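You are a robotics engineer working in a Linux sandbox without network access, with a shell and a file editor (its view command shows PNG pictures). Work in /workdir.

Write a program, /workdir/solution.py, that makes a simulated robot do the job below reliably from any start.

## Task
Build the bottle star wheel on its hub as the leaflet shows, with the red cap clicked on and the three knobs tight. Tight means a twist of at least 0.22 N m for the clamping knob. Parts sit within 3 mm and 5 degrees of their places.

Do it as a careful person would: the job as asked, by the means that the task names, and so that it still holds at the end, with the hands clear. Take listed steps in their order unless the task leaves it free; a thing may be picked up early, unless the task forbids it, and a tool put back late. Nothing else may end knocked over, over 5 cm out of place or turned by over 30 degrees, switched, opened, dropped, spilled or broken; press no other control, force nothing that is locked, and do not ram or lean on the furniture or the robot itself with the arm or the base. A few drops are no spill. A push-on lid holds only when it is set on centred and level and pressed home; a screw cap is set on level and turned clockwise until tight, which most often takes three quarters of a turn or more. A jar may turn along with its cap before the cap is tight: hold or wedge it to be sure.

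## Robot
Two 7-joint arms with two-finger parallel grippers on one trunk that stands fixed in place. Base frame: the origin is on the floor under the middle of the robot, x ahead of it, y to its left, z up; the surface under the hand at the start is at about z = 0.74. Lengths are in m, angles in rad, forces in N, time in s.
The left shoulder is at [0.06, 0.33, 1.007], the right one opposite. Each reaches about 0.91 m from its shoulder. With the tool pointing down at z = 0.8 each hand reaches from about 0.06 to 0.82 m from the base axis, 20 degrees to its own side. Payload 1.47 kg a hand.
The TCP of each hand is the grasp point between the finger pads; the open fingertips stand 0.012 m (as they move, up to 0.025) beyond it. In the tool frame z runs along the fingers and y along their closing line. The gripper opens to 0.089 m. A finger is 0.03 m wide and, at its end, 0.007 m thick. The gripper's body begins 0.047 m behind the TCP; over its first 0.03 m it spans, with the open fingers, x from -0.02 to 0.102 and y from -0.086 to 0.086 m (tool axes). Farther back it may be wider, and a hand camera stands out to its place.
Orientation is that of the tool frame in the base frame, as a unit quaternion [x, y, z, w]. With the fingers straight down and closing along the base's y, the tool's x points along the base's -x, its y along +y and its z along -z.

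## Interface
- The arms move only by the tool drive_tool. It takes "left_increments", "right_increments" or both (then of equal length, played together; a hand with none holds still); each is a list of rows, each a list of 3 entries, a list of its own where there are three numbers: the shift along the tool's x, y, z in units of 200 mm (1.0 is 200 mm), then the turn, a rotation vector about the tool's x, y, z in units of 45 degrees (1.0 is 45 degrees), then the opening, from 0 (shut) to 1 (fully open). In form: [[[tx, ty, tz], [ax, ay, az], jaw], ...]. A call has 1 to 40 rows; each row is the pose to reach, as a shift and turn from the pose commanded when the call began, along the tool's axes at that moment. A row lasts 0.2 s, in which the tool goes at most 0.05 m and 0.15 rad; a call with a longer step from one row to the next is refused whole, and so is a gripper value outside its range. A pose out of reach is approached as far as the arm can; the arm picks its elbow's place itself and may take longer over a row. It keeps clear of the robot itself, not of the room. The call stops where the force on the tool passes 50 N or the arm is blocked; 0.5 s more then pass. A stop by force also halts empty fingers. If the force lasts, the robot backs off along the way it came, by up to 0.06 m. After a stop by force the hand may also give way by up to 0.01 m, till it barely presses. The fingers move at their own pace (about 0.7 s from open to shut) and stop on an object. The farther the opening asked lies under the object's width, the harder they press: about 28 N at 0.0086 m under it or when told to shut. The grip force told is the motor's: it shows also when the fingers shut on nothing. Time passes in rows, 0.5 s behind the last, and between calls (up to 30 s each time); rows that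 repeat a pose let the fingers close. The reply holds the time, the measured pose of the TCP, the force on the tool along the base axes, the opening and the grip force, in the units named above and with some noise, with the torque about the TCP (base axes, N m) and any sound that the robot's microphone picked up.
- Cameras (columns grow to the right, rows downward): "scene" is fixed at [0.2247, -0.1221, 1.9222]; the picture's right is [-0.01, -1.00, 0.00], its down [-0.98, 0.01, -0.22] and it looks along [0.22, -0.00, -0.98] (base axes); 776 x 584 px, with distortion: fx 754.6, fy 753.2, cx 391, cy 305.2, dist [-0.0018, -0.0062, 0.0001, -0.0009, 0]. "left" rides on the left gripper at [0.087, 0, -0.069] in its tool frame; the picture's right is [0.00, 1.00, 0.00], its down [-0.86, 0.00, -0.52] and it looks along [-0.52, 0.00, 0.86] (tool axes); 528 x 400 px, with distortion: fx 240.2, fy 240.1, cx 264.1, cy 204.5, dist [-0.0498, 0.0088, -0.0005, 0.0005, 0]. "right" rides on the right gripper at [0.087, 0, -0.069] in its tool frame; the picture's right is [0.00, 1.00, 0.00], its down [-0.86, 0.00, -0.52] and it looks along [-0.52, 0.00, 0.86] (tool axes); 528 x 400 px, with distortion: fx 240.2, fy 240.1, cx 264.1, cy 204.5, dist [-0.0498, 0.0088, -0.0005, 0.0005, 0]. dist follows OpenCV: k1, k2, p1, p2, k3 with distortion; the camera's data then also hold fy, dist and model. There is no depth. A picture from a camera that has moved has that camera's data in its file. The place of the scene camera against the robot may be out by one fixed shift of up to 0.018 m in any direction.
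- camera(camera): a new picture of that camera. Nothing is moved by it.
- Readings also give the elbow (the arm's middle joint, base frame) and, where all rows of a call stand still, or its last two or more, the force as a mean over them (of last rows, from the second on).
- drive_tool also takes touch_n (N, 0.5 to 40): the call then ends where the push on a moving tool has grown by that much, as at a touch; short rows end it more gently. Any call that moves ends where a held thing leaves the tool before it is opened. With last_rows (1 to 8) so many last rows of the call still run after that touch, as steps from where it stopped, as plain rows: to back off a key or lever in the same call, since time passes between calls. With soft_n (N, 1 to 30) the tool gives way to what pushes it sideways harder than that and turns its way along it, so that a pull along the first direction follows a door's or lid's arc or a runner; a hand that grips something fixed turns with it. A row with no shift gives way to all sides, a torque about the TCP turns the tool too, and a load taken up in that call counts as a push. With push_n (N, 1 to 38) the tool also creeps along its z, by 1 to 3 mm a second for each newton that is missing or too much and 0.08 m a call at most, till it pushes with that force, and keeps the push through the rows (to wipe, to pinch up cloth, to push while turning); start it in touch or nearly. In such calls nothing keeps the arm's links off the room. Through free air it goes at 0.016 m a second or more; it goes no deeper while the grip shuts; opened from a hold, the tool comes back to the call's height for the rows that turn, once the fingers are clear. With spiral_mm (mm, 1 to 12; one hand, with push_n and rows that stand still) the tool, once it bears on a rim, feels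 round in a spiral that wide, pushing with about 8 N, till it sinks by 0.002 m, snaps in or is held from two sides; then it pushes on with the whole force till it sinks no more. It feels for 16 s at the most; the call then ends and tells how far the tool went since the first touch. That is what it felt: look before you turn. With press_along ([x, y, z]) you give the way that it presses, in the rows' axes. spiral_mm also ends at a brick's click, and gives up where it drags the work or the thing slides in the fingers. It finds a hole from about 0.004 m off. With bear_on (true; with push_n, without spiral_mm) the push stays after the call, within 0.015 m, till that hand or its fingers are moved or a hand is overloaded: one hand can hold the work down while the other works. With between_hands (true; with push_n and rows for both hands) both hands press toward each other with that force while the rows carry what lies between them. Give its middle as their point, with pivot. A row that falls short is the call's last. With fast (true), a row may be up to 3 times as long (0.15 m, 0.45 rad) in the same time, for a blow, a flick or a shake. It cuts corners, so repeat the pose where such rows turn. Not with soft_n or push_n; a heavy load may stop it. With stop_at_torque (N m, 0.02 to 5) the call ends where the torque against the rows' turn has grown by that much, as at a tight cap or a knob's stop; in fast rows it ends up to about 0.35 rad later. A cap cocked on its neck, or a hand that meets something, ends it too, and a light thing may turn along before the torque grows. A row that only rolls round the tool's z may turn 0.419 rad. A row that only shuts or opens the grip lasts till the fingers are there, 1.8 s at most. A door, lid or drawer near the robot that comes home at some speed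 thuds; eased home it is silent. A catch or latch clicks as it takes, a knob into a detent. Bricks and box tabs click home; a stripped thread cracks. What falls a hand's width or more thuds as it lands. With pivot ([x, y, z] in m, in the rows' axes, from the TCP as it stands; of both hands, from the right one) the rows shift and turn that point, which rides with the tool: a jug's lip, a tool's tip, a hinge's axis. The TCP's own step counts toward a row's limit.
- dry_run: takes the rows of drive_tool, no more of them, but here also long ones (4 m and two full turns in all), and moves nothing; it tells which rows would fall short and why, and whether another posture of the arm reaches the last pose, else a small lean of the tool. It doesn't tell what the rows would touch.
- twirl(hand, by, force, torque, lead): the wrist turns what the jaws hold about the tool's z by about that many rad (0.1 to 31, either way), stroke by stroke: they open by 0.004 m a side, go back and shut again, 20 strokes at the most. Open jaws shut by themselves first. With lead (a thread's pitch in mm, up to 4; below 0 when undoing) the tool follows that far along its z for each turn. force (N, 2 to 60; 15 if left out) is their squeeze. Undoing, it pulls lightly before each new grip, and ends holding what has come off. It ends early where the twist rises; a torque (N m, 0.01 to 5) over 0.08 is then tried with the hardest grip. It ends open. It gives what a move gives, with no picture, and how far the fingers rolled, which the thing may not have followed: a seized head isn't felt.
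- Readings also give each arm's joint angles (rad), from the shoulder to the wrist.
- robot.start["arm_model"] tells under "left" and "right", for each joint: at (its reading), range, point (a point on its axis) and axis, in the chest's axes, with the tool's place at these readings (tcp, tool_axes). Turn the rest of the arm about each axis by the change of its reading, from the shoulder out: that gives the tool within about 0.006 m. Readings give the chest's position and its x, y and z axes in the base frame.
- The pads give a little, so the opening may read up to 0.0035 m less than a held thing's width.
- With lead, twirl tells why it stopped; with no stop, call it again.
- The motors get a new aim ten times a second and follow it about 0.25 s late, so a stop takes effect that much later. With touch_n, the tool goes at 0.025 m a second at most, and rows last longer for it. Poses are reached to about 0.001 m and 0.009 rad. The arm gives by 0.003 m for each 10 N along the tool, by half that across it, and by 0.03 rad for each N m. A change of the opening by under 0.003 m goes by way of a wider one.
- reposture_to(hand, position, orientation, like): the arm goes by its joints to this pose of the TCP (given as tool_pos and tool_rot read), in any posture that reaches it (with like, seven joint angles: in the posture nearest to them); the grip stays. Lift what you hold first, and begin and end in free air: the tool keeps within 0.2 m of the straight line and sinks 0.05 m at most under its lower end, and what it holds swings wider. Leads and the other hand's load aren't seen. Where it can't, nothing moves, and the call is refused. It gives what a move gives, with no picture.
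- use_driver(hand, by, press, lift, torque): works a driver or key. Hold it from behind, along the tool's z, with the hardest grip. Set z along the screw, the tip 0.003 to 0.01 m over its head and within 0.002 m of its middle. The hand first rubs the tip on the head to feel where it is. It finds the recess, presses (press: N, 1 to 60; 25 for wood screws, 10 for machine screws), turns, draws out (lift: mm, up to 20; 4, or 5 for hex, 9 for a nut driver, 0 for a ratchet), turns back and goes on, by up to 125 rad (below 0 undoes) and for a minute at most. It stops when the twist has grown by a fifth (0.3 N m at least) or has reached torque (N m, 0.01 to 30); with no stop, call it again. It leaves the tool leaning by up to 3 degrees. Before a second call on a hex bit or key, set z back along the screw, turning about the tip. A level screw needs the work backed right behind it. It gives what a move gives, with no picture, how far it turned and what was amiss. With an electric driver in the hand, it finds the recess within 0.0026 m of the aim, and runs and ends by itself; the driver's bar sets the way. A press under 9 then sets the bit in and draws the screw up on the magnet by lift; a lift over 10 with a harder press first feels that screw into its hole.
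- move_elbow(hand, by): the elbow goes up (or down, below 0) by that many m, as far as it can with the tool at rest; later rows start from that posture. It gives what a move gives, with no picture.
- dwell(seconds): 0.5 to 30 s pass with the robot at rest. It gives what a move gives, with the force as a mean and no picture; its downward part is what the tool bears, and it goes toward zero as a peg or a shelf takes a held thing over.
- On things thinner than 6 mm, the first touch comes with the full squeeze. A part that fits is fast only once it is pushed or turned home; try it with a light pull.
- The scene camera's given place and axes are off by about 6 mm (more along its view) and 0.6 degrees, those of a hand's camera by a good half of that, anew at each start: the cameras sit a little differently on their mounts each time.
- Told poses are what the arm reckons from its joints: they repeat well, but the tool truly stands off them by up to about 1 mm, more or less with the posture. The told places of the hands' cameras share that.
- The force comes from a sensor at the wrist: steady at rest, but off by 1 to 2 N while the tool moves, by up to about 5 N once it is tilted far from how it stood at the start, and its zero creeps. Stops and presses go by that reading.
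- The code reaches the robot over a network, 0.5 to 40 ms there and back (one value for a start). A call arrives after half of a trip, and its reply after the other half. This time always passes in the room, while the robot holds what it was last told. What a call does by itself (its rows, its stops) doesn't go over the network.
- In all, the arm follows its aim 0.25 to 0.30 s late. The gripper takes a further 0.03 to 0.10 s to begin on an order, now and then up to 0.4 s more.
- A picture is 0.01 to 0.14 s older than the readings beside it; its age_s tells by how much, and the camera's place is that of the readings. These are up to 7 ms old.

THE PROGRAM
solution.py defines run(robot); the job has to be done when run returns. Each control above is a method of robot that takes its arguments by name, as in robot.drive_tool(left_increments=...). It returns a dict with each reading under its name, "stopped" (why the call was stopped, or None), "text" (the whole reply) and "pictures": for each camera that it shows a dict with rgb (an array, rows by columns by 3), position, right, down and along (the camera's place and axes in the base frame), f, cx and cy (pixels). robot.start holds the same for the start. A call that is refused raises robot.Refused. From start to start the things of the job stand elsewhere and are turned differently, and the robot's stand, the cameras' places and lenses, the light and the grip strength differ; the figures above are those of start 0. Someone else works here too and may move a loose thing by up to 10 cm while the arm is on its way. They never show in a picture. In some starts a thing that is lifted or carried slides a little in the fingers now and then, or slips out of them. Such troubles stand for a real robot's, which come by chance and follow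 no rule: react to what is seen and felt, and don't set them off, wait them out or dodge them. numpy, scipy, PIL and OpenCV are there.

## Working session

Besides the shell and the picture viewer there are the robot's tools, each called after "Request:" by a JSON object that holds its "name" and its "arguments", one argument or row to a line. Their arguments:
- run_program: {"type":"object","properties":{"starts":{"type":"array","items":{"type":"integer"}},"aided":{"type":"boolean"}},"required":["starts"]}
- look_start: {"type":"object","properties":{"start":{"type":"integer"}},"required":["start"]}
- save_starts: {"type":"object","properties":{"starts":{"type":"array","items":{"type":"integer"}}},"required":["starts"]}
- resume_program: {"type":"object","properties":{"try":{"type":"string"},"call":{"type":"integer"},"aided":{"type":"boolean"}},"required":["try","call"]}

Start 0 reads:
clock: 0.0
left_tool_pos: [0.4521, 0.0982, 1.0521]
left_tool_rot: [0.0, 1.0, 0.0, 0.0]
left_contact_force: [0.0, 0.0, 0.0]
left_wrist_torque: [0.0, 0.0, 0.0]
left_opening: 0.0889
left_grasp_force: 0.1
left_joint angles: [0.483, -0.082, 0.049, 1.888, 0.003, 1.335, -2.613]
left_elbow: [0.0839, 0.3151, 1.3029]
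right_tool_pos: [0.4286, -0.2641, 1.0863]
right_tool_rot: [-0.001, 1.0, 0.0, 0.0]
right_contact_force: [0.0, 0.0, 0.0]
right_wrist_torque: [0.0, 0.0, 0.0]
right_opening: 0.0889
right_grasp_force: 0.0
right_joint angles: [1.555, -0.78, -0.911, 2.007, -0.593, 1.662, -2.389]
right_elbow: [0.0989, -0.5141, 1.2378]
chest position: [0.0, 0.0001, 1.0069]
chest axes: [[1.0, 0.0004, 0.0], [-0.0004, 1.0, 0.0], [0.0, 0.0, 1.0]]
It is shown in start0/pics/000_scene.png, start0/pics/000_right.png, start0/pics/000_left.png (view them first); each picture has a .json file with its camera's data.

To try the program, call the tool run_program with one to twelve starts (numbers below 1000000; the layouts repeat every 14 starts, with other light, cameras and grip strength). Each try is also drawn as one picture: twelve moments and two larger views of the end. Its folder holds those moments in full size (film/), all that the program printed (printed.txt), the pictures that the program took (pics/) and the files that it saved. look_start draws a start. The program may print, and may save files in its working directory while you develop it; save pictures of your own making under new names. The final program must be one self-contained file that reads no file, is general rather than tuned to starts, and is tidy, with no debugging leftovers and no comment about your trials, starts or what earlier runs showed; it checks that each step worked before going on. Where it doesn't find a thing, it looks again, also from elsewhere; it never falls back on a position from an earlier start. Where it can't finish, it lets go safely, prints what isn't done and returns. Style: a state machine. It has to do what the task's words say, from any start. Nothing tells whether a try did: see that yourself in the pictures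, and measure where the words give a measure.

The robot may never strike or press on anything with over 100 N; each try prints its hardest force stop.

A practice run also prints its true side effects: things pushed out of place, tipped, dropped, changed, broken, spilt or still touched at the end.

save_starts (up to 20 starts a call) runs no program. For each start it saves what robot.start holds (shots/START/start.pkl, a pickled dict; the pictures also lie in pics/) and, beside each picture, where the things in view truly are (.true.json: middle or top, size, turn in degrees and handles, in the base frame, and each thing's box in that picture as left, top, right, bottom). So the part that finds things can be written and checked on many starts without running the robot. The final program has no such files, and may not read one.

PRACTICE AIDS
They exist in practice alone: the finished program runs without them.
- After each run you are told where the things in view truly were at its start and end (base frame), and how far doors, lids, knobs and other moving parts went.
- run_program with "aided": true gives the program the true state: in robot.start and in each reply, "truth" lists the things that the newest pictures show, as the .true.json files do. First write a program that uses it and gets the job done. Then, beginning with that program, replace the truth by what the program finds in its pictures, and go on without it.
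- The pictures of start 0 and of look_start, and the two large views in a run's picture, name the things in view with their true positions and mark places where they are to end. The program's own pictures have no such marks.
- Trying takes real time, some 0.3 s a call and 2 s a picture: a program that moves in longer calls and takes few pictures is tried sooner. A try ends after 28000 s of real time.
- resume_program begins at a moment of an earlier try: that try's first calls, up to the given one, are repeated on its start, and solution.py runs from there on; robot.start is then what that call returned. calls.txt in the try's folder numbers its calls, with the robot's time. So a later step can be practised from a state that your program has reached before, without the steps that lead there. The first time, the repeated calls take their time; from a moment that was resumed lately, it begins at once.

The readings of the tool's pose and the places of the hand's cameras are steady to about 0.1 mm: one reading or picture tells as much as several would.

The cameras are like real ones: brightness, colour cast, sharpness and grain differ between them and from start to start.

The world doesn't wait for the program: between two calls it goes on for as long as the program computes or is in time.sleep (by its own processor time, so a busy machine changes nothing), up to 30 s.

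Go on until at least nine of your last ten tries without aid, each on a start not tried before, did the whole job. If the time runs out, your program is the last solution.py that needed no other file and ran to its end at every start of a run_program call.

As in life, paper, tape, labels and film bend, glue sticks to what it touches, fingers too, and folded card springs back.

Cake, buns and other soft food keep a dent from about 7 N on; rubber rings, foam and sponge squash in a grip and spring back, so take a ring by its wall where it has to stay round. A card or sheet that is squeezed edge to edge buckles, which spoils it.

```bash
cd /workdir; ls -laR . | head -50; nproc; free -g; python3 -c "import numpy, scipy, cv2, PIL; print(numpy.__version__, scipy.__version__, cv2.__version__, PIL.__version__)"
```

```text
.:
total 16
drwxr-xr-x  4 agent agent 4096 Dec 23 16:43 .
drwxr-xr-x 22 root  root  4096 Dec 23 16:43 ..
drwxr-xr-x  2 agent agent 4096 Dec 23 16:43 pics
drwxr-xr-x  3 agent agent 4096 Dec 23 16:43 start0

./pics:
total 8
drwxr-xr-x 2 agent agent 4096 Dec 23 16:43 .
drwxr-xr-x 4 agent agent 4096 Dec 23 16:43 ..

./start0:
total 12
drwxr-xr-x 3 agent agent 4096 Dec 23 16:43 .
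drwxr-xr-x 4 agent agent 4096 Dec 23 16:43 ..
drwxr-xr-x 2 agent agent 4096 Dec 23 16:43 pics

./start0/pics:
total 1296
drwxr-xr-x 2 agent agent   4096 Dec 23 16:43 .
drwxr-xr-x 3 agent agent   4096 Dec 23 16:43 ..
-rw-r--r-- 1 agent agent    275 Jan  1  1970 000_left.json
-rw-r--r-- 1 agent agent 335218 Jan  1  1970 000_left.png
-rw-r--r-- 1 agent agent    275 Jan  1  1970 000_right.json
-rw-r--r-- 1 agent agent 347525 Jan  1  1970 000_right.png
-rw-r--r-- 1 agent agent    277 Jan  1  1970 000_scene.json
-rw-r--r-- 1 agent agent 621510 Jan  1  1970 000_scene.png
2
               total        used        free      shared  buff/cache   available
Mem:               3           0           3           0           0           3
Swap:              0           0           0
2.3.5 1.16.1 4.12.0 12.3.0
```

View /workdir/start0/pics/000_scene.png

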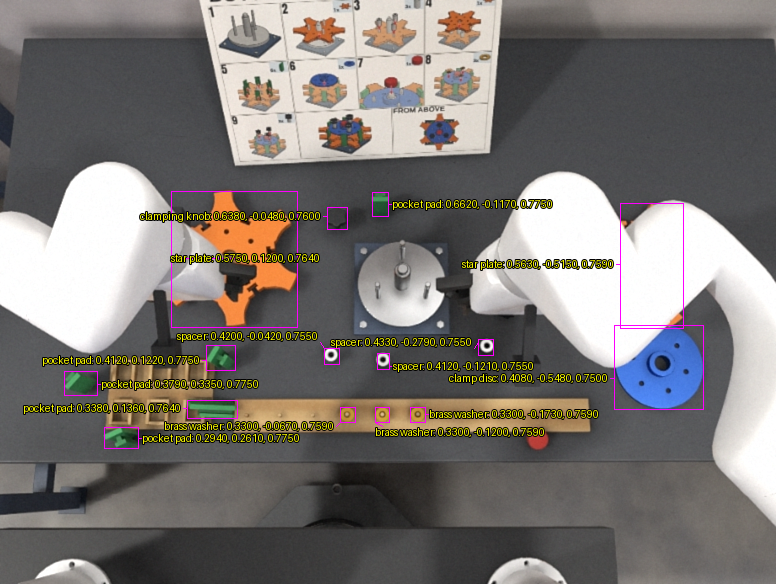

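View /workdir/start0/pics/000_right.png

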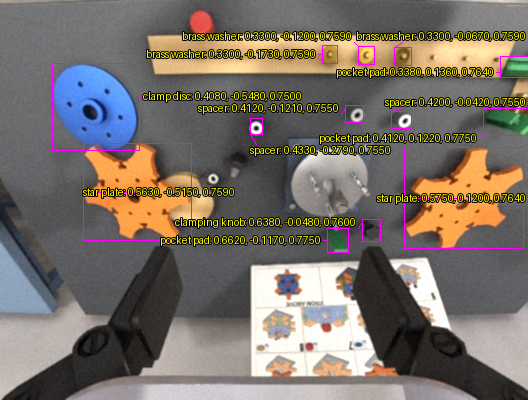

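View /workdir/start0/pics/000_left.png

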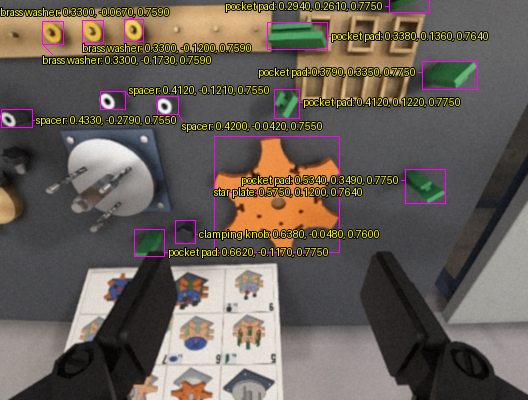

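Request:
{"name": "save_starts", "arguments": {
  "starts": [0,1,2,3,4,5,6,7,8,9,10,11,12,13]
}}

```text
shots/0: start.pkl, pics/000_scene.true.json, pics/000_right.true.json, pics/000_left.true.json
shots/1: start.pkl, pics/000_scene.true.json, pics/000_right.true.json, pics/000_left.true.json
shots/2: start.pkl, pics/000_scene.true.json, pics/000_right.true.json, pics/000_left.true.json
shots/3: start.pkl, pics/000_scene.true.json, pics/000_right.true.json, pics/000_left.true.json
shots/4: start.pkl, pics/000_scene.true.json, pics/000_right.true.json, pics/000_left.true.json
shots/5: start.pkl, pics/000_scene.true.json, pics/000_right.true.json, pics/000_left.true.json
shots/6: start.pkl, pics/000_scene.true.json, pics/000_right.true.json, pics/000_left.true.json
shots/7: start.pkl, pics/000_scene.true.json, pics/000_right.true.json, pics/000_left.true.json
shots/8: start.pkl, pics/000_scene.true.json, pics/000_right.true.json, pics/000_left.true.json
shots/9: start.pkl, pics/000_scene.true.json, pics/000_right.true.json, pics/000_left.true.json
shots/10: start.pkl, pics/000_scene.true.json, pics/000_right.true.json, pics/000_left.true.json
shots/11: start.pkl, pics/000_scene.true.json, pics/000_right.true.json, pics/000_left.true.json
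shots/12: start.pkl, pics/000_scene.true.json, pics/000_right.true.json, pics/000_left.true.json
shots/13: start.pkl, pics/000_scene.true.json, pics/000_right.true.json, pics/000_left.true.json
```

```bash
cd /workdir; cat start0/pics/*.json; ls -R shots | head -40
```

```text
{"position": [0.3652, 0.0978, 1.1213], "right": [0.001, 1.0, -0.0001], "down": [0.8559, -0.0008, 0.5171], "along": [0.5171, -0.0007, -0.8559], "f": 240.2, "cx": 264.1, "cy": 204.5, "fy": 240.1, "dist": [-0.0498, 0.0088, -0.0005, 0.0005, 0], "model": "radial", "age_s": 0.022}{"position": [0.3419, -0.2644, 1.1552], "right": [-0.0007, 1.0, 0.0001], "down": [0.8557, 0.0005, 0.5174], "along": [0.5174, 0.0005, -0.8557], "f": 240.2, "cx": 264.1, "cy": 204.5, "fy": 240.1, "dist": [-0.0498, 0.0088, -0.0005, 0.0005, 0], "model": "radial", "age_s": 0.044}{"position": [0.2247, -0.1221, 1.9222], "right": [-0.0087, -1.0, 0.0], "down": [-0.9758, 0.0085, -0.2186], "along": [0.2186, -0.0019, -0.9758], "f": 754.6, "cx": 391.0, "cy": 305.2, "fy": 753.2, "dist": [-0.0018, -0.0062, 0.0001, -0.0009, 0], "model": "radial", "age_s": 0.074}shots:
0
1
10
11
12
13
2
3
4
5
6
7
8
9

shots/0:
pics
start.pkl

shots/0/pics:
000_left.json
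000_left.png
000_left.true.json
000_right.json
000_right.png
000_right.true.json
000_scene.json
000_scene.png
000_scene.true.json

shots/1:
pics
start.pkl

shots/1/pics:
000_left.json
000_left.png
000_left.true.json
000_right.json
```

```bash
cd /workdir; cat shots/0/pics/000_scene.true.json; echo; cat shots/0/pics/000_right.true.json; echo; python3 -c "
import pickle
d=pickle.load(open('shots/0/start.pkl','rb'))
for k,v in d.items():
    if k!='pictures': print(k, ':', v)
print({k:{kk:(vv if kk!='rgb' else vv.shape) for kk,vv in v.items()} for k,v in d['pictures'].items()})
"
```

```text
{"time_s": 0.0, "things": [{"name": "star plate", "centre": [0.575, 0.12, 0.764], "size": [0.203, 0.22, 0.012], "yaw": -82.0, "tilt": 0, "foot_top_z": [0.758, 0.77], "box": [171, 191, 297, 327]}, {"name": "star plate", "centre": [0.563, -0.515, 0.759], "size": [0.203, 0.22, 0.012], "yaw": 3.0, "tilt": 7, "foot_top_z": [0.739, 0.779], "box": [620, 203, 683, 328]}, {"name": "pocket pad", "centre": [0.294, 0.261, 0.775], "size": [0.021, 0.026, 0.07], "yaw": 25.0, "tilt": 0, "foot_top_z": [0.74, 0.81], "box": [104, 427, 138, 448]}, {"name": "pocket pad", "centre": [0.412, 0.122, 0.775], "size": [0.021, 0.026, 0.07], "yaw": 61.0, "tilt": 0, "foot_top_z": [0.74, 0.81], "box": [206, 345, 235, 370]}, {"name": "pocket pad", "centre": [0.662, -0.117, 0.775], "size": [0.021, 0.026, 0.07], "yaw": -179.0, "tilt": 0, "foot_top_z": [0.74, 0.81], "box": [372, 192, 388, 216]}, {"name": "pocket pad", "centre": [0.379, 0.335, 0.775], "size": [0.021, 0.026, 0.07], "yaw": -129.0, "tilt": 0, "foot_top_z": [0.74, 0.81], "box": [64, 371, 97, 395]}, {"name": "pocket pad", "centre": [0.534, 0.349, 0.775], "size": [0.021, 0.026, 0.07], "yaw": 40.0, "tilt": 0, "foot_top_z": [0.74, 0.81]}, {"name": "pocket pad",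 "centre": [0.338, 0.136, 0.764], "size": [0.021, 0.026, 0.07], "yaw": -10.0, "tilt": 62, "foot_top_z": [0.734, 0.795], "box": [187, 400, 237, 418]}, {"name": "spacer", "centre": [0.412, -0.121, 0.755], "size": [0.02, 0.02, 0.03], "yaw": 177.0, "tilt": 0, "foot_top_z": [0.74, 0.77], "box": [377, 353, 389, 369]}, {"name": "brass washer", "centre": [0.33, -0.067, 0.759], "size": [0.022, 0.022, 0.003], "yaw": -90.0, "tilt": 0, "foot_top_z": [0.758, 0.761], "box": [340, 407, 355, 422]}, {"name": "spacer", "centre": [0.433, -0.279, 0.755], "size": [0.02, 0.02, 0.03], "yaw": 146.0, "tilt": 0, "foot_top_z": [0.74, 0.77], "box": [478, 339, 493, 355]}, {"name": "brass washer", "centre": [0.33, -0.12, 0.759], "size": [0.022, 0.022, 0.003], "yaw": -90.0, "tilt": 0, "foot_top_z": [0.758, 0.761], "box": [375, 407, 389, 422]}, {"name": "spacer", "centre": [0.42, -0.042, 0.755], "size": [0.02, 0.02, 0.03], "yaw": -51.0, "tilt": 0, "foot_top_z": [0.74, 0.77], "box": [324, 348, 339, 364]}, {"name": "brass washer", "centre": [0.33, -0.173, 0.759], "size": [0.022, 0.022, 0.003], "yaw": -90.0, "tilt": 0, "foot_top_z": [0.758, 0.761], "box": [410, 407, 425, 422]}, {"name": "clamp disc", "centre": [0.408, -0.548, 0.75], "size": [0.136, 0.135, 0.02], "yaw": -76.0, "tilt": 0, "foot_top_z": [0.74, 0.76], "box": [614, 325, 703, 409]}, {"name": "clamping knob", "centre": [0.638, -0.048, 0.76], "size": [0.034, 0.032, 0.041], "yaw": -178.0, "tilt": 0, "foot_top_z": [0.74, 0.781], "box": [327, 207, 347, 229]}]}
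{"time_s": 0.0, "things": [{"name": "star plate", "centre": [0.575, 0.12, 0.764], "size": [0.203, 0.22, 0.012], "yaw": -82.0, "tilt": 0, "foot_top_z": [0.758, 0.77], "box": [404, 147, 523, 248]}, {"name": "star plate", "centre": [0.563, -0.515, 0.759], "size": [0.203, 0.22, 0.012], "yaw": 3.0, "tilt": 7, "foot_top_z": [0.739, 0.779], "box": [83, 143, 191, 240]}, {"name": "pocket pad", "centre": [0.294, 0.261, 0.775], "size": [0.021, 0.026, 0.07], "yaw": 25.0, "tilt": 0, "foot_top_z": [0.74, 0.81]}, {"name": "pocket pad", "centre": [0.412, 0.122, 0.775], "size": [0.021, 0.026, 0.07], "yaw": 61.0, "tilt": 0, "foot_top_z": [0.74, 0.81], "box": [483, 108, 540, 135]}, {"name": "pocket pad", "centre": [0.662, -0.117, 0.775], "size": [0.021, 0.026, 0.07], "yaw": -179.0, "tilt": 0, "foot_top_z": [0.74, 0.81], "box": [327, 228, 348, 252]}, {"name": "pocket pad", "centre": [0.379, 0.335, 0.775], "size": [0.021, 0.026, 0.07], "yaw": -129.0, "tilt": 0, "foot_top_z": [0.74, 0.81]}, {"name": "pocket pad", "centre": [0.534, 0.349, 0.775], "size": [0.021, 0.026, 0.07], "yaw": 40.0, "tilt": 0, "foot_top_z": [0.74, 0.81]}, {"name": "pocket pad", "centre": [0.338, 0.136, 0.764], "size": [0.021, 0.026, 0.07], "yaw": -10.0, "tilt": 62, "foot_top_z": [0.734, 0.795], "box": [500, 56, 539, 77]}, {"name": "spacer", "centre": [0.412, -0.121, 0.755], "size": [0.02, 0.02, 0.03], "yaw": 177.0, "tilt": 0, "foot_top_z": [0.74, 0.77], "box": [345, 105, 363, 122]}, {"name": "brass washer", "centre": [0.33, -0.067, 0.759], "size": [0.022, 0.022, 0.003], "yaw": -90.0, "tilt": 0, "foot_top_z": [0.758, 0.761], "box": [394, 47, 411, 65]}, {"name": "spacer", "centre": [0.433, -0.279, 0.755], "size": [0.02, 0.02, 0.03], "yaw": 146.0, "tilt": 0, "foot_top_z": [0.74, 0.77], "box": [250, 118, 262, 134]}, {"name":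 "brass washer", "centre": [0.33, -0.12, 0.759], "size": [0.022, 0.022, 0.003], "yaw": -90.0, "tilt": 0, "foot_top_z": [0.758, 0.761], "box": [358, 46, 374, 64]}, {"name": "spacer", "centre": [0.42, -0.042, 0.755], "size": [0.02, 0.02, 0.03], "yaw": -51.0, "tilt": 0, "foot_top_z": [0.74, 0.77], "box": [391, 111, 411, 128]}, {"name": "brass washer", "centre": [0.33, -0.173, 0.759], "size": [0.022, 0.022, 0.003], "yaw": -90.0, "tilt": 0, "foot_top_z": [0.758, 0.761], "box": [322, 45, 337, 63]}, {"name": "clamp disc", "centre": [0.408, -0.548, 0.75], "size": [0.136, 0.135, 0.02], "yaw": -76.0, "tilt": 0, "foot_top_z": [0.74, 0.76], "box": [52, 63, 139, 150]}, {"name": "clamping knob", "centre": [0.638, -0.048, 0.76], "size": [0.034, 0.032, 0.041], "yaw": -178.0, "tilt": 0, "foot_top_z": [0.74, 0.781], "box": [362, 219, 380, 241]}]}
stopped : None
text : clock: 0.0
left_tool_pos: [0.4521, 0.0982, 1.0521]
left_tool_rot: [0.0, 1.0, 0.0, 0.0]
left_contact_force: [0.0, 0.0, 0.0]
left_wrist_torque: [0.0, 0.0, 0.0]
left_opening: 0.0889
left_grasp_force: 0.1
left_joint angles: [0.483, -0.082, 0.049, 1.888, 0.003, 1.335, -2.613]
left_elbow: [0.0839, 0.3151, 1.3029]
right_tool_pos: [0.4286, -0.2641, 1.0863]
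right_tool_rot: [-0.001, 1.0, 0.0, 0.0]
right_contact_force: [0.0, 0.0, 0.0]
right_wrist_torque: [0.0, 0.0, 0.0]
right_opening: 0.0889
right_grasp_force: 0.0
right_joint angles: [1.555, -0.78, -0.911, 2.007, -0.593, 1.662, -2.389]
right_elbow: [0.0989, -0.5141, 1.2378]
chest position: [0.0, 0.0001, 1.0069]
chest axes: [[1.0, 0.0004, 0.0], [-0.0004, 1.0, 0.0], [0.0, 0.0, 1.0]]
clock : 0.0
left_tool_pos : [0.4521, 0.0982, 1.0521]
left_tool_rot : [0.0, 1.0, 0.0, 0.0]
left_contact_force : [0.0, 0.0, 0.0]
left_wrist_torque : [0.0, 0.0, 0.0]
left_opening : 0.0889
left_grasp_force : 0.1
left_joint angles : [0.483, -0.082, 0.049, 1.888, 0.003, 1.335, -2.613]
left_elbow : [0.0839, 0.3151, 1.3029]
right_tool_pos : [0.4286, -0.2641, 1.0863]
right_tool_rot : [-0.001, 1.0, 0.0, 0.0]
right_contact_force : [0.0, 0.0, 0.0]
right_wrist_torque : [0.0, 0.0, 0.0]
right_opening : 0.0889
right_grasp_force : 0.0
right_joint angles : [1.555, -0.78, -0.911, 2.007, -0.593, 1.662, -2.389]
right_elbow : [0.0989, -0.5141, 1.2378]
chest position : [0.0, 0.0001, 1.0069]
chest axes : [[1.0, 0.0004, 0.0], [-0.0004, 1.0, 0.0], [0.0, 0.0, 1.0]]
arm_model : {'left': {'at': [0.48311, -0.08255, 0.04852, 1.8888, 0.00401, 1.33448, -2.61223], 'range': [[-3.05433, 3.05433], [-2.02458, 2.05949], [-3.05433, 3.05433], [-0.05236, 3.15905], [-3.05433, 3.05433], [-1.65806, 3.10669], [-3.05433, 3.05433]], 'point': [[0.06, 0.33, 0.0], [0.06, 0.33, 0.0], [0.0386, 0.3412, 0.292], [0.0837, 0.3147, 0.2963], [0.3864, 0.1368, 0.2917], [0.3864, 0.1368, 0.2917], [0.452, 0.0983, 0.1948]], 'axis': [[0.0, 0.0, -1.0], [0.4646, 0.8855, 0.0], [0.073, -0.0383, -0.9966], [0.5068, 0.8621, 0.004], [-0.8387, 0.492, 0.2335], [0.506, 0.8626, 0.0001], [-0.0006, 0.0002, 1.0]], 'slides': [False, False, False, False, False, False, False], 'tcp':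 [0.4521, 0.0982, 0.045], 'tool_axes': [[-1.0, 0.0011, -0.0006], [0.0011, 1.0, -0.0002], [0.0006, -0.0002, -1.0]]}, 'right': {'at': [1.55544, -0.78086, -0.91124, 2.00713, -0.59324, 1.66103, -2.38936], 'range': [[-3.05433, 3.05433], [-2.02458, 2.05949], [-3.05433, 3.05433], [-0.05236, 3.15905], [-3.05433, 3.05433], [-1.65806, 3.10669], [-3.05433, 3.05433]], 'point': [[0.06, -0.33, 0.0], [0.06, -0.33, 0.0], [0.0568, -0.5362, 0.2081], [0.0987, -0.514, 0.2308], [0.3729, -0.3163, 0.3258], [0.3729, -0.3163, 0.3258], [0.4284, -0.2644, 0.2289]], 'axis': [[0.0, 0.0, 1.0], [-0.9999, 0.0153, 0.0], [-0.0108, -0.7038, 0.7103], [-0.6042, 0.5706, 0.5562], [0.7266, 0.681, 0.0907], [-0.6838, 0.7297, -0.0006], [0.0008, 0.0, -1.0]], 'slides': [False, False, False, False, False, False, False], 'tcp': [0.4286, -0.2644, 0.0791], 'tool_axes': [[-1.0, -0.0007, -0.0008], [-0.0007, 1.0, 0.0], [0.0008, 0.0, -1.0]]}}
{'scene': {'position': array([ 0.2247, -0.1221,  1.9222]), 'right': array([-0.0087, -1.    ,  0.    ]), 'down': array([-0.9758,  0.0085, -0.2186]), 'along': array([ 0.2186, -0.0019, -0.9758]), 'f': 754.6, 'cx': 391.0, 'cy': 305.2, 'fy': 753.2, 'dist': array([-0.0018, -0.0062,  0.0001, -0.0009,  0.    ]), 'model': 'radial', 'age_s': 0.074, 'rgb': (584, 776, 3)}, 'right': {'position': array([ 0.3419, -0.2644,  1.1552]), 'right': array([-7.e-04,  1.e+00,  1.e-04]), 'down': array([8.557e-01, 5.000e-04, 5.174e-01]), 'along': array([ 5.174e-01,  5.000e-04, -8.557e-01]), 'f': 240.2, 'cx': 264.1, 'cy': 204.5, 'fy': 240.1, 'dist': array([-0.0498,  0.0088, -0.0005,  0.0005,  0.    ]), 'model': 'radial', 'age_s': 0.044, 'rgb': (400, 528, 3)}, 'left': {'position': array([0.3652, 0.0978, 1.1213]), 'right': array([ 1.e-03,  1.e+00, -1.e-04]), 'down': array([ 8.559e-01, -8.000e-04,  5.171e-01]), 'along':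 array([ 5.171e-01, -7.000e-04, -8.559e-01]), 'f': 240.2, 'cx': 264.1, 'cy': 204.5, 'fy': 240.1, 'dist': array([-0.0498,  0.0088, -0.0005,  0.0005,  0.    ]), 'model': 'radial', 'age_s': 0.022, 'rgb': (400, 528, 3)}}
```

View /workdir/shots/0/pics/000_scene.png

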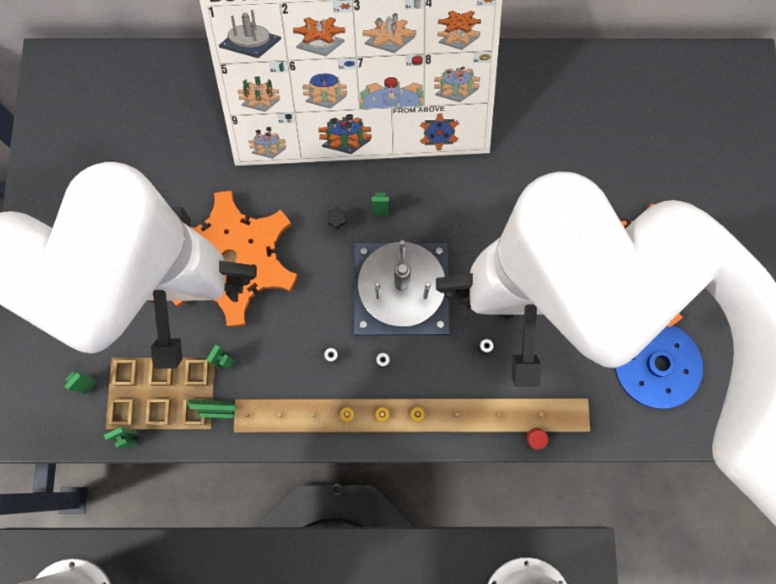

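```bash
cd /workdir; mkdir -p view; python3 -c "
import cv2, numpy as np
for k,grp in enumerate([[1,2,3,4],[5,6,7,8],[9,10,11,12]]):
    ims=[cv2.imread(f'shots/{i}/pics/000_scene.png') for i in grp]
    ims=[cv2.resize(i,(776,584)) for i in ims]
    cv2.imwrite(f'view/m{k}.png', np.vstack([np.hstack(ims[:2]),np.hstack(ims[2:])]))
im=cv2.imread('shots/0/pics/000_scene.png')
cv2.imwrite('view/leaf.png', cv2.resize(im[0:170,190:510],None,fx=4,fy=4,interpolation=cv2.INTER_CUBIC))
"
python3 - <<'E'
import json
for i in range(14):
    seen={}
    for c in ['scene','left','right']:
        for t in json.load(open(f'/workdir/shots/{i}/pics/000_{c}.true.json'))['things']:
            seen[(t['name'],tuple(t.get('centre',t.get('top'))))]=t
    print('---',i)
    for k in sorted(seen):
        t=seen[k]
        if t['name'] in('brass washer',) : 
            print('   w',t['centre'],end='')
            continue
        print(' ',t['name'],t['centre'],t['size'] if i==0 else '',t['yaw'],t['tilt'],t['foot_top_z'],{a:b for a,b in t.items() if a not in('name','centre','size','yaw','tilt','foot_top_z','box')} or '')
E
```

```text
--- 0
   w [0.33, -0.173, 0.759]   w [0.33, -0.12, 0.759]   w [0.33, -0.067, 0.759]  clamp disc [0.408, -0.548, 0.75] [0.136, 0.135, 0.02] -76.0 0 [0.74, 0.76] 
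  clamping knob [0.638, -0.048, 0.76] [0.034, 0.032, 0.041] -178.0 0 [0.74, 0.781] 
  pocket pad [0.294, 0.261, 0.775] [0.021, 0.026, 0.07] 25.0 0 [0.74, 0.81] 
  pocket pad [0.338, 0.136, 0.764] [0.021, 0.026, 0.07] -10.0 62 [0.734, 0.795] 
  pocket pad [0.379, 0.335, 0.775] [0.021, 0.026, 0.07] -129.0 0 [0.74, 0.81] 
  pocket pad [0.412, 0.122, 0.775] [0.021, 0.026, 0.07] 61.0 0 [0.74, 0.81] 
  pocket pad [0.534, 0.349, 0.775] [0.021, 0.026, 0.07] 40.0 0 [0.74, 0.81] 
  pocket pad [0.662, -0.117, 0.775] [0.021, 0.026, 0.07] -179.0 0 [0.74, 0.81] 
  spacer [0.412, -0.121, 0.755] [0.02, 0.02, 0.03] 177.0 0 [0.74, 0.77] 
  spacer [0.42, -0.042, 0.755] [0.02, 0.02, 0.03] -51.0 0 [0.74, 0.77] 
  spacer [0.433, -0.279, 0.755] [0.02, 0.02, 0.03] 146.0 0 [0.74, 0.77] 
  star plate [0.563, -0.515, 0.759] [0.203, 0.22, 0.012] 3.0 7 [0.739, 0.779] 
  star plate [0.575, 0.12, 0.764] [0.203, 0.22, 0.012] -82.0 0 [0.758, 0.77] 
--- 1
   w [0.33, -0.273, 0.759]   w [0.33, -0.22, 0.759]   w [0.33, -0.167, 0.759]  clamp disc [0.474, -0.637, 0.75]  -120.0 0 [0.74, 0.76] 
  clamping knob [0.408, -0.182, 0.76]  -34.0 0 [0.74, 0.781] 
  pocket pad [0.289, 0.141, 0.775]  -51.0 0 [0.74, 0.81] 
  pocket pad [0.372, 0.329, 0.775]  -5.0 0 [0.74, 0.81] 
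  pocket pad [0.382, 0.011, 0.75]  3.0 90 [0.74, 0.761] 
  pocket pad [0.427, 0.241, 0.775]  1.0 0 [0.74, 0.81] 
  pocket pad [0.498, 0.167, 0.775]  -73.0 0 [0.74, 0.81] 
  pocket pad [0.506, 0.237, 0.775]  55.0 0 [0.74, 0.81] 
  spacer [0.383, 0.091, 0.759]  -2.0 0 [0.744, 0.774] 
  spacer [0.419, -0.097, 0.755]  15.0 0 [0.74, 0.77] 
  spacer [0.544, -0.141, 0.755]  161.0 0 [0.74, 0.77] 
  star plate [0.542, -0.529, 0.764]  -46.0 0 [0.758, 0.77] 
  star plate [0.575, 0.02, 0.764]  -82.0 0 [0.758, 0.77] 
--- 2
   w [0.33, -0.073, 0.759]   w [0.33, -0.02, 0.759]   w [0.33, 0.033, 0.759]  clamp disc [0.517, -0.57, 0.75]  -28.0 0 [0.74, 0.76] 
  clamping knob [0.406, -0.05, 0.76]  -68.0 0 [0.74, 0.781] 
  pocket pad [0.394, 0.126, 0.775]  -5.0 0 [0.74, 0.81] 
  pocket pad [0.415, 0.082, 0.775]  -113.0 0 [0.74, 0.81] 
  pocket pad [0.421, 0.457, 0.775]  107.0 0 [0.74, 0.81] 
  pocket pad [0.465, 0.286, 0.751]  52.0 90 [0.735, 0.767] 
  pocket pad [0.519, 0.428, 0.775]  -29.0 0 [0.74, 0.81] 
  pocket pad [0.521, 0.042, 0.775]  18.0 0 [0.74, 0.81] 
  spacer [0.295, 0.156, 0.755]  -125.0 0 [0.74, 0.77] 
  spacer [0.385, 0.203, 0.755]  87.0 0 [0.74, 0.77] 
  spacer [0.415, -0.265, 0.755]  146.0 0 [0.74, 0.77] 
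  star plate [0.575, 0.22, 0.764]  -82.0 0 [0.758, 0.77] 
  star plate [0.577, -0.253, 0.762]  175.0 8 [0.739, 0.785] 
--- 3
   w [0.33, -0.173, 0.759]   w [0.33, -0.12, 0.759]   w [0.33, -0.067, 0.759]  clamp disc [0.402, -0.568, 0.75]  -102.0 0 [0.74, 0.76] 
  clamping knob [0.387, -0.377, 0.76]  -103.0 0 [0.74, 0.781] 
  pocket pad [0.297, 0.277, 0.775]  116.0 0 [0.74, 0.81] 
  pocket pad [0.378, 0.434, 0.775]  -157.0 0 [0.74, 0.81] 
  pocket pad [0.426, -0.071, 0.775]  -72.0 0 [0.74, 0.81] 
  pocket pad [0.435, -0.028, 0.775]  99.0 0 [0.74, 0.81] 
  pocket pad [0.586, 0.281, 0.775]  94.0 0 [0.74, 0.81] 
  pocket pad [0.598, 0.384, 0.775]  -171.0 0 [0.74, 0.81] 
  spacer [0.484, -0.216, 0.765]  177.0 0 [0.75, 0.78] 
  spacer [0.487, -0.037, 0.755]  -102.0 0 [0.74, 0.77] 
  spacer [0.587, 0.325, 0.755]  10.0 0 [0.74, 0.77] 
  star plate [0.503, -0.609, 0.75]  90.0 2 [0.738, 0.762] 
  star plate [0.575, 0.12, 0.764]  -82.0 0 [0.758, 0.77] 
--- 4
   w [0.33, -0.173, 0.759]   w [0.33, -0.12, 0.759]   w [0.33, -0.067, 0.759]  clamp disc [0.378, -0.633, 0.75]  -176.0 0 [0.74, 0.76] 
  clamping knob [0.433, -0.09, 0.76]  153.0 0 [0.74, 0.781] 
  pocket pad [0.276, 0.056, 0.775]  -72.0 0 [0.74, 0.81] 
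  pocket pad [0.295, 0.195, 0.775]  -23.0 0 [0.74, 0.81] 
  pocket pad [0.391, -0.154, 0.775]  -161.0 0 [0.74, 0.81] 
  pocket pad [0.443, -0.033, 0.775]  -78.0 0 [0.74, 0.81] 
  pocket pad [0.473, 0.351, 0.775]  63.0 0 [0.74, 0.81] 
  pocket pad [0.539, 0.294, 0.775]  -9.0 0 [0.74, 0.81] 
  spacer [0.351, 0.083, 0.763]  -115.0 0 [0.748, 0.778] 
  spacer [0.402, 0.073, 0.755]  -63.0 0 [0.74, 0.77] 
  spacer [0.545, -0.034, 0.755]  -157.0 0 [0.74, 0.77] 
  star plate [0.554, -0.357, 0.762]  156.0 9 [0.733, 0.791] 
  star plate [0.575, 0.12, 0.764]  -82.0 0 [0.758, 0.77] 
--- 5
   w [0.38, -0.023, 0.759]   w [0.38, 0.03, 0.759]   w [0.38, 0.083, 0.759]  clamp disc [0.417, -0.393, 0.75]  -18.0 0 [0.74, 0.76] 
  clamping knob [0.335, -0.061, 0.76]  -13.0 0 [0.74, 0.781] 
  pocket pad [0.43, 0.245, 0.775]  135.0 0 [0.74, 0.81] 
  pocket pad [0.434, 0.193, 0.775]  8.0 0 [0.74, 0.81] 
  pocket pad [0.438, 0.549, 0.775]  -11.0 0 [0.74, 0.81] 
  pocket pad [0.447, -0.016, 0.775]  -165.0 0 [0.74, 0.81] 
  pocket pad [0.576, 0.47, 0.775]  -144.0 0 [0.74, 0.81] 
  pocket pad [0.578, 0.417, 0.775]  58.0 0 [0.74, 0.81] 
  spacer [0.437, 0.095, 0.755]  -74.0 0 [0.74, 0.77] 
  spacer [0.483, 0.098, 0.755]  118.0 0 [0.74, 0.77] 
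  spacer [0.501, 0.431, 0.755]  166.0 0 [0.74, 0.77] 
  star plate [0.625, 0.27, 0.764]  -82.0 0 [0.758, 0.77] 
  star plate [0.659, -0.353, 0.759]  -92.0 7 [0.736, 0.783] 
--- 6
   w [0.38, -0.223, 0.759]   w [0.38, -0.17, 0.759]   w [0.38, -0.117, 0.759]  clamp disc [0.435, -0.61, 0.75]  -85.0 0 [0.74, 0.76] 
  clamping knob [0.336, -0.346, 0.76]  -102.0 0 [0.74, 0.781] 
  pocket pad [0.331, 0.185, 0.775]  143.0 0 [0.74, 0.81] 
  pocket pad [0.471, 0.301, 0.775]  -178.0 0 [0.74, 0.81] 
  pocket pad [0.496, 0.156, 0.775]  -7.0 0 [0.74, 0.81] 
  pocket pad [0.582, 0.163, 0.775]  169.0 0 [0.74, 0.81] 
  pocket pad [0.584, 0.285, 0.775]  -102.0 0 [0.74, 0.81] 
  pocket pad [0.587, 0.227, 0.775]  -35.0 0 [0.74, 0.81] 
  spacer [0.412, 0.201, 0.759]  -116.0 0 [0.744, 0.774] 
  spacer [0.434, -0.297, 0.749]  90.0 90 [0.736, 0.762] 
  spacer [0.46, -0.288, 0.755]  18.0 0 [0.74, 0.77] 
  star plate [0.556, -0.514, 0.761]  -38.0 5 [0.743, 0.78] 
  star plate [0.582, -0.01, 0.759]  163.0 7 [0.738, 0.781] 
--- 7
   w [0.33, -0.073, 0.759]   w [0.33, -0.02, 0.759]   w [0.33, 0.033, 0.759]  clamp disc [0.453, -0.407, 0.75]  -68.0 0 [0.74, 0.76] 
  clamping knob [0.667, -0.092, 0.756]  -107.0 90 [0.733, 0.778] 
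  pocket pad [0.285, 0.016, 0.775]  42.0 0 [0.74, 0.81] 
  pocket pad [0.366, 0.456, 0.775]  115.0 0 [0.74, 0.81] 
  pocket pad [0.375, 0.201, 0.755]  -180.0 85 [0.74, 0.77] 
  pocket pad [0.392, 0.13, 0.775]  118.0 0 [0.74, 0.81] 
  pocket pad [0.394, 0.187, 0.775]  146.0 0 [0.74, 0.81] 
  pocket pad [0.537, 0.389, 0.775]  -28.0 0 [0.74, 0.81] 
  spacer [0.287, 0.246, 0.755]  -170.0 0 [0.74, 0.77] 
  spacer [0.437, -0.029, 0.755]  -56.0 0 [0.74, 0.77] 
  spacer [0.471, 0.072, 0.755]  128.0 0 [0.74, 0.77] 
  star plate [0.565, -0.415, 0.759]  67.0 7 [0.737, 0.781] 
  star plate [0.575, 0.22, 0.764]  -82.0 0 [0.758, 0.77] 
--- 8
   w [0.38, -0.073, 0.759]   w [0.38, -0.02, 0.759]   w [0.38, 0.033, 0.759]  clamp disc [0.535, -0.452, 0.75]  -73.0 0 [0.74, 0.76] 
  clamping knob [0.619, 0.04, 0.76]  -140.0 0 [0.74, 0.781] 
  pocket pad [0.344, 0.231, 0.775]  -113.0 0 [0.74, 0.81] 
  pocket pad [0.355, 0.497, 0.775]  -173.0 0 [0.74, 0.81] 
  pocket pad [0.454, 0.038, 0.775]  32.0 0 [0.74, 0.81] 
  pocket pad [0.456, 0.482, 0.775]  -112.0 0 [0.74, 0.81] 
  pocket pad [0.512, 0.465, 0.775]  -147.0 0 [0.74, 0.81] 
  pocket pad [0.673, 0.42, 0.775]  118.0 0 [0.74, 0.81] 
  spacer [0.331, 0.311, 0.755]  9.0 0 [0.74, 0.77] 
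  spacer [0.444, -0.029, 0.755]  88.0 0 [0.74, 0.77] 
  spacer [0.558, 0.062, 0.755]  154.0 0 [0.74, 0.77] 
  star plate [0.518, -0.33, 0.759]  3.0 7 [0.736, 0.783] 
  star plate [0.625, 0.22, 0.764]  -82.0 0 [0.758, 0.77] 
--- 9
   w [0.33, -0.023, 0.759]   w [0.33, 0.03, 0.759]   w [0.33, 0.083, 0.759]  clamp disc [0.334, -0.397, 0.75]  -177.0 0 [0.74, 0.76] 
  clamping knob [0.424, -0.058, 0.76]  115.0 0 [0.74, 0.781] 
  pocket pad [0.288, 0.367, 0.775]  55.0 0 [0.74, 0.81] 
  pocket pad [0.293, 0.296, 0.775]  -46.0 0 [0.74, 0.81] 
  pocket pad [0.396, 0.558, 0.775]  -145.0 0 [0.74, 0.81] 
  pocket pad [0.408, 0.172, 0.775]  42.0 0 [0.74, 0.81] 
  pocket pad [0.417, 0.049, 0.775]  45.0 0 [0.74, 0.81] 
  pocket pad [0.492, 0.207, 0.775]  -120.0 0 [0.74, 0.81] 
  spacer [0.281, 0.175, 0.755]  135.0 0 [0.74, 0.77] 
  spacer [0.341, 0.478, 0.755]  139.0 0 [0.74, 0.77] 
  spacer [0.574, 0.152, 0.755]  147.0 0 [0.74, 0.77] 
  star plate [0.531, -0.268, 0.764]  -176.0 0 [0.758, 0.77] 
  star plate [0.552, 0.386, 0.757]  -178.0 6 [0.739, 0.776] 
--- 10
   w [0.33, -0.073, 0.759]   w [0.33, -0.02, 0.759]   w [0.33, 0.033, 0.759]  clamp disc [0.44, -0.387, 0.75]  -97.0 0 [0.74, 0.76] 
  clamping knob [0.43, 0.129, 0.756]  -168.0 90 [0.74, 0.772] 
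  pocket pad [0.284, 0.488, 0.775]  3.0 0 [0.74, 0.81] 
  pocket pad [0.358, 0.487, 0.775]  178.0 0 [0.74, 0.81] 
  pocket pad [0.396, 0.32, 0.779]  -91.0 0 [0.744, 0.814] 
  pocket pad [0.406, 0.135, 0.775]  167.0 0 [0.74, 0.81] 
  pocket pad [0.46, 0.484, 0.775]  -134.0 0 [0.74, 0.81] 
  pocket pad [0.54, 0.135, 0.775]  79.0 0 [0.74, 0.81] 
  spacer [0.48, 0.127, 0.755]  87.0 0 [0.74, 0.77] 
  spacer [0.523, -0.182, 0.755]  108.0 0 [0.74, 0.77] 
  spacer [0.541, 0.06, 0.755]  -4.0 0 [0.74, 0.77] 
  star plate [0.565, -0.403, 0.76]  -16.0 7 [0.738, 0.782] 
  star plate [0.581, 0.308, 0.76]  107.0 7 [0.736, 0.783] 
--- 11
   w [0.28, -0.123, 0.759]   w [0.28, -0.07, 0.759]   w [0.28, -0.017, 0.759]  clamp disc [0.406, -0.558, 0.75]  -98.0 0 [0.74, 0.76] 
  clamping knob [0.336, 0.116, 0.76]  171.0 0 [0.74, 0.781] 
  clamping knob [0.368, -0.095, 0.76]  -104.0 0 [0.74, 0.781] 
  pocket pad [0.223, 0.206, 0.775]  -175.0 0 [0.74, 0.81] 
  pocket pad [0.26, 0.414, 0.775]  177.0 0 [0.74, 0.81] 
  pocket pad [0.338, 0.392, 0.775]  98.0 0 [0.74, 0.81] 
  pocket pad [0.34, 0.169, 0.775]  -50.0 0 [0.74, 0.81] 
  pocket pad [0.432, 0.017, 0.775]  -27.0 0 [0.74, 0.81] 
  pocket pad [0.466, 0.375, 0.775]  -10.0 0 [0.74, 0.81] 
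  spacer [0.239, -0.181, 0.755]  -120.0 0 [0.74, 0.77] 
  spacer [0.26, 0.051, 0.763]  9.0 0 [0.748, 0.778] 
  star plate [0.483, 0.165, 0.764]  -4.0 0 [0.758, 0.77] 
  star plate [0.503, -0.281, 0.762]  102.0 4 [0.747, 0.777] 
--- 12
   w [0.43, -0.173, 0.759]   w [0.43, -0.12, 0.759]   w [0.43, -0.067, 0.759]  clamp disc [0.49, -0.584, 0.75]  71.0 0 [0.74, 0.76] 
  clamping knob [0.506, 0.096, 0.76]  -96.0 0 [0.74, 0.781] 
  pocket pad [0.424, 0.333, 0.775]  -62.0 0 [0.74, 0.81] 
  pocket pad [0.499, 0.002, 0.775]  -160.0 0 [0.74, 0.81] 
  pocket pad [0.502, -0.131, 0.775]  149.0 0 [0.74, 0.81] 
  pocket pad [0.512, -0.071, 0.775]  75.0 0 [0.74, 0.81] 
  pocket pad [0.728, 0.272, 0.775]  -11.0 0 [0.74, 0.81] 
  pocket pad [0.758, -0.093, 0.775]  68.0 0 [0.74, 0.81] 
  spacer [0.477, -0.023, 0.749]  -87.0 90 [0.736, 0.762] 
  spacer [0.655, 0.33, 0.755]  45.0 0 [0.74, 0.77] 
  spacer [0.663, 0.276, 0.755]  90.0 0 [0.74, 0.77] 
  star plate [0.675, 0.12, 0.764]  -82.0 0 [0.758, 0.77] 
  star plate [0.68, -0.531, 0.757]  143.0 7 [0.735, 0.78] 
--- 13
   w [0.38, -0.223, 0.759]   w [0.38, -0.17, 0.759]   w [0.38, -0.117, 0.759]  clamp disc [0.446, -0.556, 0.75]  -66.0 0 [0.74, 0.76] 
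  clamping knob [0.537, -0.378, 0.76]  14.0 0 [0.74, 0.781] 
  pocket pad [0.324, 0.14, 0.75]  -21.0 90 [0.74, 0.761] 
  pocket pad [0.391, 0.329, 0.775]  66.0 0 [0.74, 0.81] 
  pocket pad [0.458, -0.02, 0.775]  26.0 0 [0.74, 0.81] 
  pocket pad [0.468, 0.043, 0.775]  43.0 0 [0.74, 0.81] 
  pocket pad [0.523, 0.364, 0.775]  -41.0 0 [0.74, 0.81] 
  pocket pad [0.598, 0.231, 0.775]  10.0 0 [0.74, 0.81] 
  spacer [0.414, 0.129, 0.759]  -97.0 0 [0.744, 0.774] 
  spacer [0.61, -0.322, 0.755]  42.0 0 [0.74, 0.77] 
  spacer [0.685, -0.221, 0.755]  -114.0 0 [0.74, 0.77] 
  star plate [0.536, -0.608, 0.75]  -148.0 3 [0.738, 0.763] 
  star plate [0.625, 0.07, 0.764]  -82.0 0 [0.758, 0.77] 
```

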